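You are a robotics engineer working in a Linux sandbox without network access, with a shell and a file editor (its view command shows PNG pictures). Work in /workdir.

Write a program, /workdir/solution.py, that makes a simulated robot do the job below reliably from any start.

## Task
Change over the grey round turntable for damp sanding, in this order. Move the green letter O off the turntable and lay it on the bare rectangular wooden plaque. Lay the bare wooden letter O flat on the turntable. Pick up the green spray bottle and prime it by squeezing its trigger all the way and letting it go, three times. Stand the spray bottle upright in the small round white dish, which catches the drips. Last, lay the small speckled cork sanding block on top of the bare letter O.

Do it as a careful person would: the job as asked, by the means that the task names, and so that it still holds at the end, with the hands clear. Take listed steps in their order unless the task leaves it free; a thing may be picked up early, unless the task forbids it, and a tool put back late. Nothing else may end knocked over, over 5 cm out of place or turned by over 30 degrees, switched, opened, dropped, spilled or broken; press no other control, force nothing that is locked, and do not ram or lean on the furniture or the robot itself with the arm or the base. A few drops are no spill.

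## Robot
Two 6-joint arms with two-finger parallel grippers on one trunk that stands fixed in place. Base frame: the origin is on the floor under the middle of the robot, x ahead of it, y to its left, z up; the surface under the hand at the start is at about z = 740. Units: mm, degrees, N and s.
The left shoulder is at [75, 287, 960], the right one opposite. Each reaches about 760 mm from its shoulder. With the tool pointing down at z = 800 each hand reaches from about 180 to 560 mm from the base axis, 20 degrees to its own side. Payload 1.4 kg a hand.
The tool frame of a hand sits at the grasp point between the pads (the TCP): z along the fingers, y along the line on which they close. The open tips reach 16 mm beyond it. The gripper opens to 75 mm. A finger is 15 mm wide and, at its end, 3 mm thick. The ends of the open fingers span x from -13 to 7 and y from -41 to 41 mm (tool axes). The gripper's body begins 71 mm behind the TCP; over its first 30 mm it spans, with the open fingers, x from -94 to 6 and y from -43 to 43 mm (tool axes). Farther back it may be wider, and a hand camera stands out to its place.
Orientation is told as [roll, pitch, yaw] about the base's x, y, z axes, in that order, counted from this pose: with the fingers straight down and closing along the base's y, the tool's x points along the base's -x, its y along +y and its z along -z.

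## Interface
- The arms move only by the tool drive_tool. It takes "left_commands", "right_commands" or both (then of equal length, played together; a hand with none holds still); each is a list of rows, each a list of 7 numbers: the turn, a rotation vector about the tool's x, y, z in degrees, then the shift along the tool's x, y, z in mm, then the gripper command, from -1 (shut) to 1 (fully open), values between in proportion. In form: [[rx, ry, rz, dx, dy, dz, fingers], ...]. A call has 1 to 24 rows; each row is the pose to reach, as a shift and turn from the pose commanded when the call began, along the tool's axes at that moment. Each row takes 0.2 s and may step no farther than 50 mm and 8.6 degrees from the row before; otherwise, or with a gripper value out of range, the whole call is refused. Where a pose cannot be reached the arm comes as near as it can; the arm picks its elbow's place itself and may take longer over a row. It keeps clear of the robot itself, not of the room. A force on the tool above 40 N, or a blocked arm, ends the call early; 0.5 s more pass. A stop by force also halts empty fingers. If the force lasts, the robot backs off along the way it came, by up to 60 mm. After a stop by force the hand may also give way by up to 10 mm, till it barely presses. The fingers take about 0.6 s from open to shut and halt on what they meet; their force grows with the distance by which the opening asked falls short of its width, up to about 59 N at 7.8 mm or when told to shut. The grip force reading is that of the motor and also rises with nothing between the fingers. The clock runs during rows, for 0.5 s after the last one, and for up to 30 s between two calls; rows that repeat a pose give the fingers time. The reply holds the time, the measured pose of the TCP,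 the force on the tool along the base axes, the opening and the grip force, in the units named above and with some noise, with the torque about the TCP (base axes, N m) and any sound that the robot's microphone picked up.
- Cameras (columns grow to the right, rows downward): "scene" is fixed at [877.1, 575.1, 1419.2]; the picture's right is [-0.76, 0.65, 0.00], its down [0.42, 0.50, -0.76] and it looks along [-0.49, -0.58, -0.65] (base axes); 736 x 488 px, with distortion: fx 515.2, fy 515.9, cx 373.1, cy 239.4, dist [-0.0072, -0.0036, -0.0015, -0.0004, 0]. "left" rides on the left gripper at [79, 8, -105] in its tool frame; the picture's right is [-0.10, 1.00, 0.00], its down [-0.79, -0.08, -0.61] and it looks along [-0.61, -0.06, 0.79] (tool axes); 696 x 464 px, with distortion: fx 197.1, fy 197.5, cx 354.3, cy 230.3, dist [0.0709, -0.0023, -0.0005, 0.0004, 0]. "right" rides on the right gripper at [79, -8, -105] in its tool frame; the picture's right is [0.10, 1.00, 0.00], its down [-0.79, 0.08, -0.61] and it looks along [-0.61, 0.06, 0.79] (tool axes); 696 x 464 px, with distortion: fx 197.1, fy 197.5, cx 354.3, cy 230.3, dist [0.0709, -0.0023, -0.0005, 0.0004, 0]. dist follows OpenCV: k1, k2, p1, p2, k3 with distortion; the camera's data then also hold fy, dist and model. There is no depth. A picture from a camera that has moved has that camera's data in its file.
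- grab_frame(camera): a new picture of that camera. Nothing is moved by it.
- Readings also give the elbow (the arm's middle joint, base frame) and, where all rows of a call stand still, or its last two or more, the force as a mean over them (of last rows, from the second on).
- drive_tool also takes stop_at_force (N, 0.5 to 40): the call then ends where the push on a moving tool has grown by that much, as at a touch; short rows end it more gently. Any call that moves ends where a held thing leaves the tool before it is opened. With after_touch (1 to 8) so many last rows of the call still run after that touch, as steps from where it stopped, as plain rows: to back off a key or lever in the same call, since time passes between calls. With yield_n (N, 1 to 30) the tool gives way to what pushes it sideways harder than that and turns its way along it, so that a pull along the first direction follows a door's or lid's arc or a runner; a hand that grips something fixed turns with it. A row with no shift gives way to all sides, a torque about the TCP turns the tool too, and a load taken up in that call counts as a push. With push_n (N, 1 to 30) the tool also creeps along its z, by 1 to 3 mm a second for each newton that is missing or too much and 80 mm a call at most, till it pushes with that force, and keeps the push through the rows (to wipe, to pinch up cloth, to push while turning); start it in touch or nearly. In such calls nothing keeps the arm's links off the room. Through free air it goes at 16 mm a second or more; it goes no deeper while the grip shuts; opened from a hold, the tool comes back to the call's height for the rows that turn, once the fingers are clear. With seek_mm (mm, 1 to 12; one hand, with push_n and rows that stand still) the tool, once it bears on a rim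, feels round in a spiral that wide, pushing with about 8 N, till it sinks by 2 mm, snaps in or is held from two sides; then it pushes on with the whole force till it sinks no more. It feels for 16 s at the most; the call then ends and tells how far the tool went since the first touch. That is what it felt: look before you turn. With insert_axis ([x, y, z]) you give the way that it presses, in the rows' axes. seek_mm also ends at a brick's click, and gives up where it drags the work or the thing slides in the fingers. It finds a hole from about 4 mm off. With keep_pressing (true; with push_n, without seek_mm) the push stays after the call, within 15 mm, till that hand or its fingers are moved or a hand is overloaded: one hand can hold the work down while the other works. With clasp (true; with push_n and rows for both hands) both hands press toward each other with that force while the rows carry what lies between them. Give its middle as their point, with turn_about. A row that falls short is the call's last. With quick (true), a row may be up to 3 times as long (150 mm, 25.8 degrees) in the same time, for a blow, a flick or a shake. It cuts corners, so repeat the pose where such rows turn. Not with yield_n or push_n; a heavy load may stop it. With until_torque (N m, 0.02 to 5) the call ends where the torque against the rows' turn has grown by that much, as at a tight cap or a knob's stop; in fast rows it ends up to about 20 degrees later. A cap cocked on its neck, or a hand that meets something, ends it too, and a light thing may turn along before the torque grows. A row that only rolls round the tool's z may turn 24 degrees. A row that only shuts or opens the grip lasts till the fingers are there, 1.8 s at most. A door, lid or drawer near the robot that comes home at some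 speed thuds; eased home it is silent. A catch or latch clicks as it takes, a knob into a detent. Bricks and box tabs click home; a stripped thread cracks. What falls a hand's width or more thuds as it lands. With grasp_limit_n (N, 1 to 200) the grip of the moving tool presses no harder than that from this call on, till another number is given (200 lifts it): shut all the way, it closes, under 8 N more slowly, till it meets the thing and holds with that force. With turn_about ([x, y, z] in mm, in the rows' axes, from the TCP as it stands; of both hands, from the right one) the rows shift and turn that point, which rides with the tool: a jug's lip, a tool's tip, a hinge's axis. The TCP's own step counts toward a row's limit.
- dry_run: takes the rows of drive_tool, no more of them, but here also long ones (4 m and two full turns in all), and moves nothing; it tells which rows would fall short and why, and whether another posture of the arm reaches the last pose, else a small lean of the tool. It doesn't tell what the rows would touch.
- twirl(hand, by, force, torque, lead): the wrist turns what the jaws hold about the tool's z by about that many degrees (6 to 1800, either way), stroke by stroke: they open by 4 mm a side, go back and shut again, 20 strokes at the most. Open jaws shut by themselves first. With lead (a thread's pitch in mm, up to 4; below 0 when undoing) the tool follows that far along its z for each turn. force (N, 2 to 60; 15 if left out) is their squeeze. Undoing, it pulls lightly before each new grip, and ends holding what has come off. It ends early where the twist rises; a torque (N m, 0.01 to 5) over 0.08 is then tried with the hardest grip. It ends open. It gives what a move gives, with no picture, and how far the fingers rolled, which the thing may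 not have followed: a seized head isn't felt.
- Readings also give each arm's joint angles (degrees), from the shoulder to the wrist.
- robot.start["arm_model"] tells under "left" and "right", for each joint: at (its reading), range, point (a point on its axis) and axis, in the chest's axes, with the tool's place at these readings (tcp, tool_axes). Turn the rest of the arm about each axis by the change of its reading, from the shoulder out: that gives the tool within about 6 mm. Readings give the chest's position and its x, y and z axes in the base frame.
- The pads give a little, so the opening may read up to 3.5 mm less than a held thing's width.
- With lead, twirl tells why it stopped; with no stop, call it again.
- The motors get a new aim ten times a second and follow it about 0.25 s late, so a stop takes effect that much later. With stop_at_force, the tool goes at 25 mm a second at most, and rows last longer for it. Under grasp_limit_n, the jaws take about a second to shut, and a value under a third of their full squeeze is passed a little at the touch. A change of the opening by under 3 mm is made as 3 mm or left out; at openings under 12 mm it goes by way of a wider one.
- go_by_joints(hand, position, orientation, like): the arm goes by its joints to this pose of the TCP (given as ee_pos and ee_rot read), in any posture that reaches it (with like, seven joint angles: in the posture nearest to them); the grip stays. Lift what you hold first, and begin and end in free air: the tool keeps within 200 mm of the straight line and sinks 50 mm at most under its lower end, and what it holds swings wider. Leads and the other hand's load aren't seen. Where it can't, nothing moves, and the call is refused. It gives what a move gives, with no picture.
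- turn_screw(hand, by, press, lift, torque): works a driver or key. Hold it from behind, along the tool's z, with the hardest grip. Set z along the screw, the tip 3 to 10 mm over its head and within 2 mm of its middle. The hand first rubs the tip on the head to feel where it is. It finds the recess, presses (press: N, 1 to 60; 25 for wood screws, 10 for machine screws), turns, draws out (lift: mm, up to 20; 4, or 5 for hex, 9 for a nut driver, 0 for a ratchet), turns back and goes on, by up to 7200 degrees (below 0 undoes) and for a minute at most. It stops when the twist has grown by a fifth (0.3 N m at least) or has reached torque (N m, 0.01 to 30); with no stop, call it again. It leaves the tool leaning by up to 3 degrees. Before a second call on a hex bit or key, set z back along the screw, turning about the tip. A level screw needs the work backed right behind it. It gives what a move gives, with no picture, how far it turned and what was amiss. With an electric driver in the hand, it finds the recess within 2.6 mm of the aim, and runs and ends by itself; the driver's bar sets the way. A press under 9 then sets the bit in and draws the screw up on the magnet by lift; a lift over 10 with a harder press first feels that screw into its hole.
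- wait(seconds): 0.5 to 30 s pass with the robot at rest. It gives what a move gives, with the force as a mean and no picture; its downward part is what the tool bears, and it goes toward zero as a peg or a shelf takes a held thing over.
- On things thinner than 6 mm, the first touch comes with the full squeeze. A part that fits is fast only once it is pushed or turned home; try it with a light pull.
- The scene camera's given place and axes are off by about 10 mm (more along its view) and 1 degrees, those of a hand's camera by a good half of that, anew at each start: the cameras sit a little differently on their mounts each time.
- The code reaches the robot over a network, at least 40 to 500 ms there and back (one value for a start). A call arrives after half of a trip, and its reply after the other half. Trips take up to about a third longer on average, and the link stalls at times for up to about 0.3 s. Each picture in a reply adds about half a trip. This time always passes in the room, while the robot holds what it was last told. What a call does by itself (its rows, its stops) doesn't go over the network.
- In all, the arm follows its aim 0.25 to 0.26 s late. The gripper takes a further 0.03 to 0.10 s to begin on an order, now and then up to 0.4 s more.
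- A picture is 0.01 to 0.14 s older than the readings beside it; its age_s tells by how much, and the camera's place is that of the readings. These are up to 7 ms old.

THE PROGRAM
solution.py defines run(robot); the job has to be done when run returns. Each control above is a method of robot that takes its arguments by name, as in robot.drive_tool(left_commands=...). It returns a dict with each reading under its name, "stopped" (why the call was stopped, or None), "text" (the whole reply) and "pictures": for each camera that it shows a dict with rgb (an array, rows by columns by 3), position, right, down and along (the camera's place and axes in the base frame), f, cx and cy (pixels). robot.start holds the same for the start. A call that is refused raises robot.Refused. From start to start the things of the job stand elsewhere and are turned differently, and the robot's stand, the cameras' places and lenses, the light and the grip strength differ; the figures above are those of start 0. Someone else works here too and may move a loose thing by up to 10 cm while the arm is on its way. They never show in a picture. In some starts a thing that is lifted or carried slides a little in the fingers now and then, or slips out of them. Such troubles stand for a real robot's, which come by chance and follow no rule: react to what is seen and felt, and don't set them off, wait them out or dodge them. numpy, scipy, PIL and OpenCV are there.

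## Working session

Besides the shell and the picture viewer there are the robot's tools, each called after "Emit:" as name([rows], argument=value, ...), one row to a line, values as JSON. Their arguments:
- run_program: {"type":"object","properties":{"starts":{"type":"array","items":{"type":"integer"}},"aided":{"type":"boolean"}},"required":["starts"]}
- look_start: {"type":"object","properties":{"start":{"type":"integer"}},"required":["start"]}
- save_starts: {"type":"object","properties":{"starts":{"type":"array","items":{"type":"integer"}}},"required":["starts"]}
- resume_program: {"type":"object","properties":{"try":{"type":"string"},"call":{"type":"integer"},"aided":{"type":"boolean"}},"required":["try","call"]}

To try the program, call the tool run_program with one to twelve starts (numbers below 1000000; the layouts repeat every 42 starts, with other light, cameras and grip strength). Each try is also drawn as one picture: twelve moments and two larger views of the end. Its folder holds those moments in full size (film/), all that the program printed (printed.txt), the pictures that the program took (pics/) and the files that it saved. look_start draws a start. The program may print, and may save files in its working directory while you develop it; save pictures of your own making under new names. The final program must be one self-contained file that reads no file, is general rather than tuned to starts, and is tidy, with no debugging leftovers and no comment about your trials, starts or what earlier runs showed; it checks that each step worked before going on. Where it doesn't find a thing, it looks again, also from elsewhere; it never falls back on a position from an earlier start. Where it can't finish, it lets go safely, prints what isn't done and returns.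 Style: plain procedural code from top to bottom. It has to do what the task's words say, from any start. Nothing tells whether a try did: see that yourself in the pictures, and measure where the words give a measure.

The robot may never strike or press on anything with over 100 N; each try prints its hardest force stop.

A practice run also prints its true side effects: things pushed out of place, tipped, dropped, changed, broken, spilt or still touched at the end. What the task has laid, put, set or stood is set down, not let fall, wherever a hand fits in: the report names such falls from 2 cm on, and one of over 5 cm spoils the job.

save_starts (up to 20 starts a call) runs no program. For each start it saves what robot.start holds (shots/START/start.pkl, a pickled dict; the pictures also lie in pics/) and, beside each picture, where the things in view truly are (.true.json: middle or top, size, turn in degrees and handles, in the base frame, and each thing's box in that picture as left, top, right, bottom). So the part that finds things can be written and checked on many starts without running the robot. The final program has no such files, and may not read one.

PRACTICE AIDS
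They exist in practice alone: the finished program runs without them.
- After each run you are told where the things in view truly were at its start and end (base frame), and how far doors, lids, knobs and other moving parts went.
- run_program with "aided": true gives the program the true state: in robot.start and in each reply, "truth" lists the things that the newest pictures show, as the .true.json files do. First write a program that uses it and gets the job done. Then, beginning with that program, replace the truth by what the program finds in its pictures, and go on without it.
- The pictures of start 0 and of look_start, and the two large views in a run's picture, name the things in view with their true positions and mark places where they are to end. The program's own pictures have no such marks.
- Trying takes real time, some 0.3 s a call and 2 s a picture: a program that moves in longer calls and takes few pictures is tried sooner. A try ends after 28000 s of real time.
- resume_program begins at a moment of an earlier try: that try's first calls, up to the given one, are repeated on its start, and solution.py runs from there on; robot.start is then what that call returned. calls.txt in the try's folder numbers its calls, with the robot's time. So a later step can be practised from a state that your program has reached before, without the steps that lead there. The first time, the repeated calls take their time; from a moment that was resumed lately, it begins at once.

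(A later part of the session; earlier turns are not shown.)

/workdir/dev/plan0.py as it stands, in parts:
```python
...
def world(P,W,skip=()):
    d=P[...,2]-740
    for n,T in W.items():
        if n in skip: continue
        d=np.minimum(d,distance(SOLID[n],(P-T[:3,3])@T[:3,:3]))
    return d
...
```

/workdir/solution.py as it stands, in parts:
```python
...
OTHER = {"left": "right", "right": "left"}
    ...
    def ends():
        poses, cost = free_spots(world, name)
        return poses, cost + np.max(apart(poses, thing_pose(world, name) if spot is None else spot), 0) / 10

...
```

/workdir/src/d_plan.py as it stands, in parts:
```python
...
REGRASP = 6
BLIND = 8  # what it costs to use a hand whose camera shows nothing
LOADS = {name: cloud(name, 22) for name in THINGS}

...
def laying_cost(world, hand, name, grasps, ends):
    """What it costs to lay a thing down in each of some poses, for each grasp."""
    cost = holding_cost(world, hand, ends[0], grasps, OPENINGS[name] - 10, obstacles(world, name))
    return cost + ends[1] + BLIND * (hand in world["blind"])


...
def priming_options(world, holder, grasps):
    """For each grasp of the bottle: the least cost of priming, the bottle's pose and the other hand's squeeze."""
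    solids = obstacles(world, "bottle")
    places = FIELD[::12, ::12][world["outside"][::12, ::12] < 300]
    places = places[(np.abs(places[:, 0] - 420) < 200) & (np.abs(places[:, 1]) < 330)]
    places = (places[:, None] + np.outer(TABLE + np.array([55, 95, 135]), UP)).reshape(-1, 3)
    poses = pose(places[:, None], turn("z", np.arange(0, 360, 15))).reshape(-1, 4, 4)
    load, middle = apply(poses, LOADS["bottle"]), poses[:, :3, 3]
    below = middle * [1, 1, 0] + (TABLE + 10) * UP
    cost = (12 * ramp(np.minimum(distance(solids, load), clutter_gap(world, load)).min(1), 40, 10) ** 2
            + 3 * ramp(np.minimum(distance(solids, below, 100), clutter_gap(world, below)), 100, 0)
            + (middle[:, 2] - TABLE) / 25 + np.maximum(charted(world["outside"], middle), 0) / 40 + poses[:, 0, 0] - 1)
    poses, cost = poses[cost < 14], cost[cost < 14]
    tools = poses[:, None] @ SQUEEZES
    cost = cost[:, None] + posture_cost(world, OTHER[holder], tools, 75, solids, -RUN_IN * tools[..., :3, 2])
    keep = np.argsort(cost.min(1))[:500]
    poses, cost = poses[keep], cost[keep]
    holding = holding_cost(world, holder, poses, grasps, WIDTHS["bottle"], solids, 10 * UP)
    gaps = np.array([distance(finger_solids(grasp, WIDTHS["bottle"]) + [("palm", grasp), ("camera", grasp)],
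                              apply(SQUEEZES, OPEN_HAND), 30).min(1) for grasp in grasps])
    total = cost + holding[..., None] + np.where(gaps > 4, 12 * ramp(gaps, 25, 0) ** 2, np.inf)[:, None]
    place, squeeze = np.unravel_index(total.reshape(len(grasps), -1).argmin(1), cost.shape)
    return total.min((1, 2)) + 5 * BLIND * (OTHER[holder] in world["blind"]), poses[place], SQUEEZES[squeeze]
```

```bash
cd /workdir; cat src/e_motion.py
```

```text
# ---------------------------------------------------------------- moving

HIGH = TABLE + 275  # above every thing of the job
FRICTION = np.array([[0, 0.05, 0.42, 0.4, 0.3, 0.22],  # degrees by which each joint trails its command,
                     [0.4, 1.3, 0, 0, 0, 0]])  # and so many more for each metre of reach
LONGEST_LAG = 42  # an arm that ends its rows much farther than this from its command counts as blocked
BERTH = 22  # the robot halts an arm that comes nearer than this to the other one
SOFTNESS = np.array([0.72, 0.72, 0.72, 5.7, 5.7, 5.7])  # degrees for each N m
WEIGHTS = {"green O": (2, 15), "bare O": (2, 15), "bottle": (5.4, 70), "block": (0.5, 15)}  # N, and the middle's height


def read_pose(reply, hand):
    return pose(reply[hand + "_ee_pos"], turn("xyz", reply[hand + "_ee_rot"]) @ DOWN)


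def note(world, reply):
    for hand in SIDE:
        world["angles"][hand] = backward(hand, read_pose(reply, hand))[0]
        world["width"][hand] = reply[hand + "_width"]


def after_move(world, hand, aim, reply):
    """Notes what a move has done and tells whether all of it was in reach. Raises if it was stopped or lost a load."""
    note(world, reply)
    whole = not reply["stopped"] and "out of reach" not in reply["text"]
    world["aim"][hand] = aim if whole else read_pose(reply, hand)
    world["parked"].discard(hand)
    check_hold(world)
    if reply["stopped"]:
        raise RuntimeError(f"the {hand} arm {reply['stopped']}")
    return whole


def check_hold(world):
    """Raises if a thing has left the hand that held it."""
    for hand in SIDE:
        name = held(world, hand)
        if name and world["width"][hand] < WIDTHS[name] - 8:
            count_as_put_down(world, name)
            world["dropped"].add(name)
            world["layings"][name] = 0
            raise RuntimeError(f"the {name} slipped out of the {hand} hand")


def count_as_put_down(world, name, T=None):
    """Takes a thing to rest at a pose, or else right below the hand, until a picture tells better."""
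    if T is None:
        T = thing_pose(world, name)
        T = level(T, ground(world["belief"], name, T[None, :3, 3])[0])
    world["belief"] = with_thing(world["belief"], name, T, doubt_at_rest(name, T))
    world["credit"][name] = 0


def drive(world, hand, corners):
    """Commands a hand along straight lines through some poses, as far as it gets."""
    aims = [world["aim"][hand]]
    for corner in corners:
        step = untwist(inv(aims[-1]) @ corner)
        count = 1 + int(max(norm(step[:3]) / 35, norm(step[3:]) / 6))
        aims += list(aims[-1] @ twist(np.outer(np.arange(1, count + 1) / count, step)))
    for first in range(1, len(aims), 24):
        batch = np.array(aims[first:first + 24])
        rows = [[*step[3:], *step[:3], world["opening"][hand] / 37.5 - 1]
                for step in untwist(inv(aims[first - 1]) @ batch).tolist()]
        if not after_move(world, hand, batch[-1], world["robot"].drive_tool(**{hand + "_commands": rows})):
            renew_aim(world, hand)
            return


def step_to(world, hand, aim):
    """Commands a pose close by in the base frame, and not from the last command as rows do."""
    orientation = Rotation.from_matrix(aim[:3, :3] @ DOWN).as_euler("xyz", degrees=True)
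    after_move(world, hand, aim, world["robot"].go_by_joints(
        hand=hand, position=aim[:3, 3].tolist(), orientation=orientation.tolist(),
        like=np.insert(backward(hand, aim)[0], 2, 0).tolist()))


def set_fingers(world, hand, opening):
    if opening != world["opening"][hand]:
        world["opening"][hand] = opening
        drive(world, hand, [world["aim"][hand]] * 2)


def sag(world, hand, angles):
    """By how much the joints' commands have to lead to bear what the hand holds."""
    name = held(world, hand)
    if not name:
        return 0 * angles
    weight, height = WEIGHTS[name]
    tools = forward(hand, angles[..., None, :] + np.vstack([np.zeros(6), np.degrees(0.001) * np.eye(6)]))[0]
    heights = apply(tools @ world["belief"]["place"][name], height * UP[None])[..., 0, 2]
    return weight * SOFTNESS * (heights[..., 1:] - heights[..., :1])


def within_limits(hand, angles):
    """The tool pose for joint angles that are kept inside their ranges."""
    return forward(hand, np.clip(angles, JOINT_LOW + 0.5, JOINT_HIGH - 0.5))[0]


def commands(world, hand, path, bearing=1):
    """The poses to command so that the soft joints follow a path of readings against load and friction.

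    A joint that goes on the way it came keeps the lead that it has now, so that new tries close in.
    """
    now = world["angles"][hand]
    lead = backward(hand, world["aim"][hand])[0] - now - sag(world, hand, now)
    friction = FRICTION[0] + FRICTION[1] * norm(world["aim"][hand][:2, 3] - [60, 300 * SIDE[hand]]) / 1000
    least, most = np.clip(lead, -friction - 1, -friction), np.clip(lead, friction, friction + 1)
    aims = path + bearing * sag(world, hand, path)
    for k, step in enumerate(np.diff([now, *path], axis=0)):
        lead = np.clip(lead + 10 * step, least, most)
        aims[k] += lead
    return within_limits(hand, aims)


def follow(world, hand, path):
    """Takes an arm along a path of readings: in one go, or step by step where its load makes it lag far."""
    aims = commands(world, hand, path)
    if apart(aims, forward(hand, path)[0])[0].max() < LONGEST_LAG:
        drive(world, hand, aims)
    else:
        for angles in path:
            step_to(world, hand, commands(world, hand, angles[None])[0])


def glide(world, hand, T, stride=8, easing=False):
    """Takes a tool straight to a true pose near by. With easing it hands its load over to what lies beneath."""
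    now = tool_pose(world, hand)
    step = untwist(inv(now) @ T)
    count = 1 + int(max(norm(step[:3]), 3 * norm(step[3:])) / stride)
    shares = np.arange(1, count + 1)[:, None] / count
    path = readings_for(world["belief"], hand, now @ twist(shares * step))[0]
    if easing:
        drive(world, hand, commands(world, hand, path, 1 - shares))
    else:
        follow(world, hand, path)


def feel(world, hand, T):
    """Takes a tool slowly to a pose among things, and returns how far off it stays."""
    miss = np.inf
    for _ in range(3):
        glide(world, hand, T, 4)
        miss, before = apart(tool_pose(world, hand), T)[0], miss
        if miss < 3 or miss > min(25, before - 1.5):
            break
    return miss


def path_cost(world, hand, poses, berth=BERTH):
    """For paths of read poses, what each pose costs in reach and clearance, and its smallest gap."""
    belief, name = world["belief"], held(world, hand)
    angles, stretch = backward(hand, poses)
    margin = np.minimum(stretch, np.minimum(angles - JOINT_LOW, JOINT_HIGH - angles).min(-1))
    solids, neighbour = obstacles(world), other_arm(world, hand)
    known, other, wanted = arm_gaps(world, hand, angles, world["width"][hand], solids)
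    points, radii, _ = balls(belief, hand, angles, world["width"][hand])
    gaps = np.minimum(np.minimum(known, other), distance(neighbour, points, 85 + berth) - radii - berth)
    wanted = np.minimum(wanted + 22, 45)
    if name:
        load = apply(true_arm(belief, hand, angles)[0] @ belief["place"][name], LOADS[name])
        gap = np.min([distance(solids + neighbour, load, 40), load[..., 2] - TABLE, clutter_gap(world, load)], 0)
        gaps, wanted = np.concatenate([gaps, gap.min(-1, keepdims=True)], -1), np.r_[wanted, 35]
    cost = (4 * np.maximum(0, 1 - gaps / wanted) ** 2 + np.maximum(0, -gaps)).max(-1)
    cost += 2 * np.maximum(0, 1 - margin) + 2 * ramp(stretch, 18, 0) ** 2
    cost[..., 1:] += np.maximum(0, np.abs(np.diff(angles, axis=-2)).max(-1) - 15)
    return cost, np.minimum(gaps.min(-1), margin + 5)


def route(world, hand, goal, berth):
    """A path of readings up to a goal: the joints' own way, bent round whatever is in it."""
    start = world["angles"][hand]
    ends = forward(hand, np.array([start, goal]))[0]
    shares = np.linspace(0, 1, int(np.clip(max(np.abs(goal - start).max() / 3.5, apart(*ends)[0] / 16), 9, 48)))
    direct = forward(hand, start + np.outer(shares, goal - start))[0]
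    if held(world, hand):
        upward = unit(ends[0, 2, :3] + np.outer(shares, ends[1, 2, :3] - ends[0, 2, :3]))
        leaning = np.einsum("nij,nj->ni", direct[:, :3, :3], upward)
        righting = np.cross(leaning, UP) / np.sinc(np.arccos(np.clip(leaning[:, 2:], -0.99, 1)) / np.pi)
        direct[:, :3, :3] = Rotation.from_rotvec(righting).as_matrix() @ direct[:, :3, :3]
    knots = [0, 0.14, 0.38, 0.62, 0.86, 1]
    hats = np.array([np.interp(shares, knots, np.eye(6)[k]) for k in range(1, 5)]).T
    arches = [aside * turn("z", heading)[:, 0] + height * UP for height in (0, 30, 60, 110, 170, 240)
              for aside, heading in [(0, 0)] + [(90, heading) for heading in range(0, 360, 60)]]
    bends = np.array([0.6, 1, 1, 0.6])[:, None] * np.array(arches)[:, None]
    spread = np.full((4, 3), 20 + 0.1 * apart(*ends)[0])
    for count in range(24):
        paths = pose(hats @ bends) @ direct
        cost, gaps = path_cost(world, hand, paths, berth)
        length = norm(np.diff(paths[..., :3, 3], axis=1), axis=-1).sum(1)
        dip = np.maximum(0, ends[:, 2, 3].min() - 10 - paths[..., 2, 3]).sum(1)
        order = np.argsort(cost.sum(1) + length / 100 + dip / 20)
        best, best_cost, gap = paths[order[0]], cost[order[0]], gaps[order[0]]
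        if best_cost.max() < 0.3 + best_cost[[0, -1]].max() and (best_cost.mean() < 0.3 or count > 8):
            break
        elite = bends[order[:8]]
        spread = 0.7 * spread + 0.3 * elite.std(0) if count else spread
        noise = world["dice"].standard_normal((2, 100, 4, 3))
        bends = np.concatenate([elite, elite[0] + 0.7 * spread * (noise[0] + noise[1, :, :1])])
    if gap.min() < min(2, gap[0] - 3, gap[-1] - 3):
        raise RuntimeError(f"no clear path for the {hand} arm")
    return backward(hand, best[1:])[0]


def renew_aim(world, hand):
    """Commands the pose that a hand has: rows count from the last command, which a stop leaves in doubt."""
    angles = world["angles"][hand]
    try:
        step_to(world, hand, within_limits(hand, angles + sag(world, hand, angles)))
    except world["robot"].Refused as refusal:
        print("Going on from the last command:", refusal)


def travel(world, hand, T):
    """Takes a tool through free air to a true pose."""
    for count in range(3):
        renew_aim(world, hand)
        follow(world, hand, route(world, hand, readings_for(world["belief"], hand, T)[0], BERTH + 10 * count))
        if apart(tool_pose(world, hand), T)[0] < 20:
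            return
    raise RuntimeError(f"the {hand} hand did not arrive")


def lift(world, hand, height):
    """Raises a hand, first sideways if something is in the way above it. The bottle would drag its dish along."""
    sizes = () if held(world, hand) == "bottle" and not by_the_neck(world, hand) else (12, 25, 45)
    asides = np.vstack([np.zeros((1, 3))] + [far * turn("z", np.arange(0, 360, 30))[..., 0] for far in sizes])
    rises = np.r_[8, 12, 14, 16, np.linspace(20, max(height, 20), 5)]
    shifts = asides[:, None] * np.clip((np.arange(9) - 1) / 2, 0, 1)[:, None] + np.outer(rises, UP)
    paths = pose(shifts) @ forward(hand, world["angles"][hand])[0]
    best = paths[(path_cost(world, hand, paths)[0].sum(1) + norm(asides, axis=1) / 4).argmin()]
    follow(world, hand, backward(hand, best)[0])


def unfold(world, hand):
    """Swings a tightly folded arm up and out: on its way straight up, the hand would meet the upper arm."""
    swings = np.array(list(product(range(-12, 13, 3), (-4, -10, -16), [0], (-16, -24, -32), [0], [0])))
    paths = world["angles"][hand] + swings[:, None] * np.linspace(0, 1, 10)[1:, None]
    cost = path_cost(world, hand, forward(hand, paths)[0])[0].sum(1) + np.abs(swings[:, 0]) / 20
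    follow(world, hand, paths[cost.argmin()])


def park(world, hand):
    """Folds an idle arm up at its own side, where it hides least from the scene camera."""
    if hand in world["parked"] or held(world, hand):
        return
    belief = world["belief"]
    swings = np.arange(-20, 121, 10)
    headings = SIDE[hand] * swings
    poses = pointing([60, 300 * SIDE[hand], HIGH + 35] + 270 * turn("z", headings)[..., 0], headings, 20)
    cost = posture_cost(world, hand, poses, 75, obstacles(world), 0 * UP) + np.abs(swings - 50) / 30
    eye = camera_pose(world["views"][0], belief)[:3, 3]
    points = np.concatenate([apply(T, LOADS[name][::6]) for name, T in obstacles(world)[1:]])
    for k, angles in enumerate(readings_for(belief, hand, poses)[0]):
        cost[k] += 30 * hidden(arm_solids(belief, hand, angles, 75), points, eye).mean()
    travel(world, hand, poses[cost.argmin()])
    world["parked"].add(hand)


# ---------------------------------------------------------------- looking

SPOTS = FIELD[::10, ::10].reshape(-1, 3) + (TABLE + 20) * UP


def take_picture(world, camera):
    """A view from a camera, once the arms have stopped swinging."""
    for _ in range(4):
        before = dict(world["angles"])
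        note(world, world["robot"].wait(seconds=0.5))
        if max(np.abs(world["angles"][hand] - before[hand]).max() for hand in SIDE) < 0.35:
            break
    check_hold(world)
    return prepare(world, camera, world["robot"].grab_frame(camera=camera)["pictures"][camera])


def look(world, camera, wanted=()):
    return study(world, take_picture(world, "scene" if camera in world["blind"] else camera), wanted)


def nearness(places, radius):
    """For each spot of the table, how near it is to one of some poses, from 0 to 1."""
    return np.max([np.exp(-0.5 * (norm(SPOTS[:, :2] - T[:2, 3], axis=1) / radius) ** 2) for T in places], 0)


def best_view(world, hand, spots, interest, flank):
    """The high pose from which a hand's camera sees most of interest: its worth, and how well it sees each spot.

    A flank is a direction across which the camera is to look.
    """
    options = [(0, hand, None, None)]
    if hand in world["blind"]:
        return options[0]
    least, most = [-120, 200, 0, -50, 0], [120, 640, 50, 50, 55]
    bearing, far, height, askew, tilt = world["dice"].uniform(least, most, (1500, 5)).T
    places = [60, 300 * SIDE[hand], HIGH] + far[:, None] * turn("z", bearing)[..., 0] + np.outer(height, UP)
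    poses = pointing(places, bearing + askew, tilt)
    for way in (-15, HOVER):
        poses = poses[posture_cost(world, hand, poses, 75, obstacles(world) + other_arm(world, hand), way * UP) < 0.5]
    cameras = poses @ world["mount"][hand]
    local = apply(inv(cameras), spots)
    across, down = (local[..., k] / np.maximum(local[..., 2], 1) for k in (0, 1))
    shown = (ramp(np.abs(across), 1.4, 1) * ramp(down, -1.05, -0.85) * ramp(norm(local, axis=-1), 750, 300)
             * ramp(down - 0.5 * ramp(np.abs(across), 0.4, 1.1), 0, -0.2)
             * (1 - (unit(spots - cameras[:, None, :3, 3]) @ flank) ** 2))
    solids = obstacles(world, *(name for name in THINGS if name != "bottle")) + other_arm(world, hand)
    for k in np.argsort(-shown @ interest)[:25]:
        clear = shown[k] * ~hidden(solids, spots, cameras[k, :3, 3])
        options.append((clear @ interest, hand, poses[k], clear))
    return max(options, key=lambda option: option[0])


def go_and_see(world, hands, interest):
    """Brings a free hand to the best view of the table. Returns its picture and how well that shows each spot."""
    options = [best_view(world, hand, SPOTS, interest, 0 * UP) for hand in hands]
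    _, hand, T, shown = max(options, key=lambda option: option[0])
    if T is None:
        raise RuntimeError("no place to look from")
    travel(world, hand, T)
    set_fingers(world, hand, 75)
    return take_picture(world, hand), shown


def watch_bottle(world, hand):
    """Brings the free hand to where its camera sees the bottle's broad side and the dish below it, if it can."""
    bottle = thing_pose(world, "bottle")
    spots = np.vstack([apply(bottle, LOADS["bottle"][::2]), apply(thing_pose(world, "dish"), LOADS["dish"])])
    worth, _, T, _ = best_view(world, hand, spots, np.full(len(spots), 1 / len(spots)), bottle[:3, 0])
    if worth > 0.05:
        travel(world, hand, T)


def calibrate(world, hand):
    """Finds how a hand's camera sits, from a picture of the fingers against the room. Returns that view, if any."""
    if tool_pose(world, hand)[2, 3] < HIGH - 45:
        set_fingers(world, hand, 20)
    if world["angles"][hand][2] > 150:
        unfold(world, hand)
    lift(world, hand, HIGH - tool_pose(world, hand)[2, 3])
    for swing, tilt in [(5, 72), *world["dice"].uniform([-15, 52], [35, 75], (3, 2))]:
        heading = SIDE[hand] * swing
        place = [60, 300 * SIDE[hand], HIGH + 130] + 450 * turn("z", heading)[:, 0]
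        travel(world, hand, pointing(place, heading, tilt))
        set_fingers(world, hand, 75)
        view = take_picture(world, hand)
        belief, marks = fit(world["belief"], view, FINGERS)
        if min(marks.get(name, (0, 0))[0] for name in FINGERS) > 0.25:
            world["belief"] = belief
            return view
    print(f"The {hand} camera does not show the fingers.")
    return None


def survey(world):
    """Finds every thing with two cameras, and charts what else stands on the table."""
    views, unseen = world["views"], np.ones(len(SPOTS))

    def doubtful():
        return [name for name in THINGS if len(world["witnesses"][name]) < 2]

    def examine(view):
        views.append(view)
        study(world, view, doubtful(), views)

    study(world, views[0], doubtful(), views)
    finger_views = list(filter(None, [calibrate(world, hand) for hand in SIDE]))
    hands = [view["camera"] for view in finger_views]
    if not hands:
        raise RuntimeError("neither hand's camera is of use")
    world["blind"] = set(SIDE) - set(hands)
    views[:] = [view for view in views if view["camera"] not in world["blind"]]
    for view in views[1:3]:
        study(world, view, doubtful(), views)
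    for count in range(10):
        if count >= 3 and not doubtful():
            break
        places = world["belief"]["place"]
        sure = [T for name, T in places.items() if name not in doubtful()] or [pose([450, 0, TABLE])]
        interest = nearness([*places.values(), *sure], 90)
        if count and doubtful():
            interest = 0.4 * nearness(sure, 300) + 4 * nearness([places.get(name, sure[0]) for name in doubtful()], 50)
        view, shown = go_and_see(world, hands[count:count + 1] or hands, interest * unseen)
        unseen *= 1 - 0.85 * shown
        examine(view)
        if count >= 2:
            park(world, OTHER[view["camera"]])
            examine(take_picture(world, "scene"))
    places, world["belief"] = world["belief"]["place"], first_belief()
    for view in finger_views:
        study(world, view)
    for name, T in places.items():
        world["belief"] = with_thing(world["belief"], name, T, RESTING)
    for view in views:
        study(world, view)
    missing = [name for name in THINGS if name not in places]
    if missing:
        raise RuntimeError("did not find the " + " nor the ".join(missing))
    chart_table(world)
    del views[1:]


def locate(world, *names):
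    """Makes sure of where things are: by the scene camera, else from ever new places."""
    def missing():
        return [name for name in names if lost(world, name)]

    look(world, "scene", names)
    hands = [hand for hand in SIDE if not held(world, hand)]
    unseen = np.ones(len(SPOTS))
    for count in range(6):
        if not missing():
            return
        interest = nearness([thing_pose(world, name) for name in missing()], 70 + 50 * count)
        view, shown = go_and_see(world, hands, interest * unseen)
        unseen *= 1 - 0.7 * shown
        study(world, view, missing(), [view] * (count > 1))
        if missing() and count % 2:
            for hand in hands:
                park(world, hand)
            view = take_picture(world, "scene")
            study(world, view, missing(), [view] * (count > 1))
    if missing():
        raise RuntimeError("lost sight of the " + " and the ".join(missing()))
```

```bash
cd /workdir; python - <<'E'
import re
p='src/d_plan.py'
s=open(p).read()
s=s.replace('BLIND = 8  # what it costs to use a hand whose camera shows nothing\n',
 'BLIND = {"green O": 8, "bare O": 8, "bottle": 8, "block": 32, "trigger": 40}  # the cost of a hand that cannot see\n')
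s=s.replace('return cost + ends[1] + BLIND * (hand in world["blind"])','return cost + ends[1] + BLIND[name] * (hand in world["blind"])')
s=s.replace('total.min((1, 2)) + 5 * BLIND * (OTHER[holder] in world["blind"])','total.min((1, 2)) + BLIND["trigger"] * (OTHER[holder] in world["blind"])')
open(p,'w').write(s)
E
grep -n BLIND src/*.py; awk 'length>120{print FILENAME": "FNR}' src/*.py; dev/mk.sh final; cp solution.py dev/final_v12.py; rm -rf src_v12; cp -r src src_v12; grep -n "_BLIND\|truth\|open(" solution.py; python -m pyflakes solution.py 2>/dev/null
```

```text
src/d_plan.py:14:BLIND = {"green O": 8, "bare O": 8, "bottle": 8, "block": 32, "trigger": 40}  # the cost of a hand that cannot see
src/d_plan.py:227:    return cost + ends[1] + BLIND[name] * (hand in world["blind"])
src/d_plan.py:332:    return total.min((1, 2)) + BLIND["trigger"] * (OTHER[holder] in world["blind"]), poses[place], SQUEEZES[squeeze]
1965 solution.py
```

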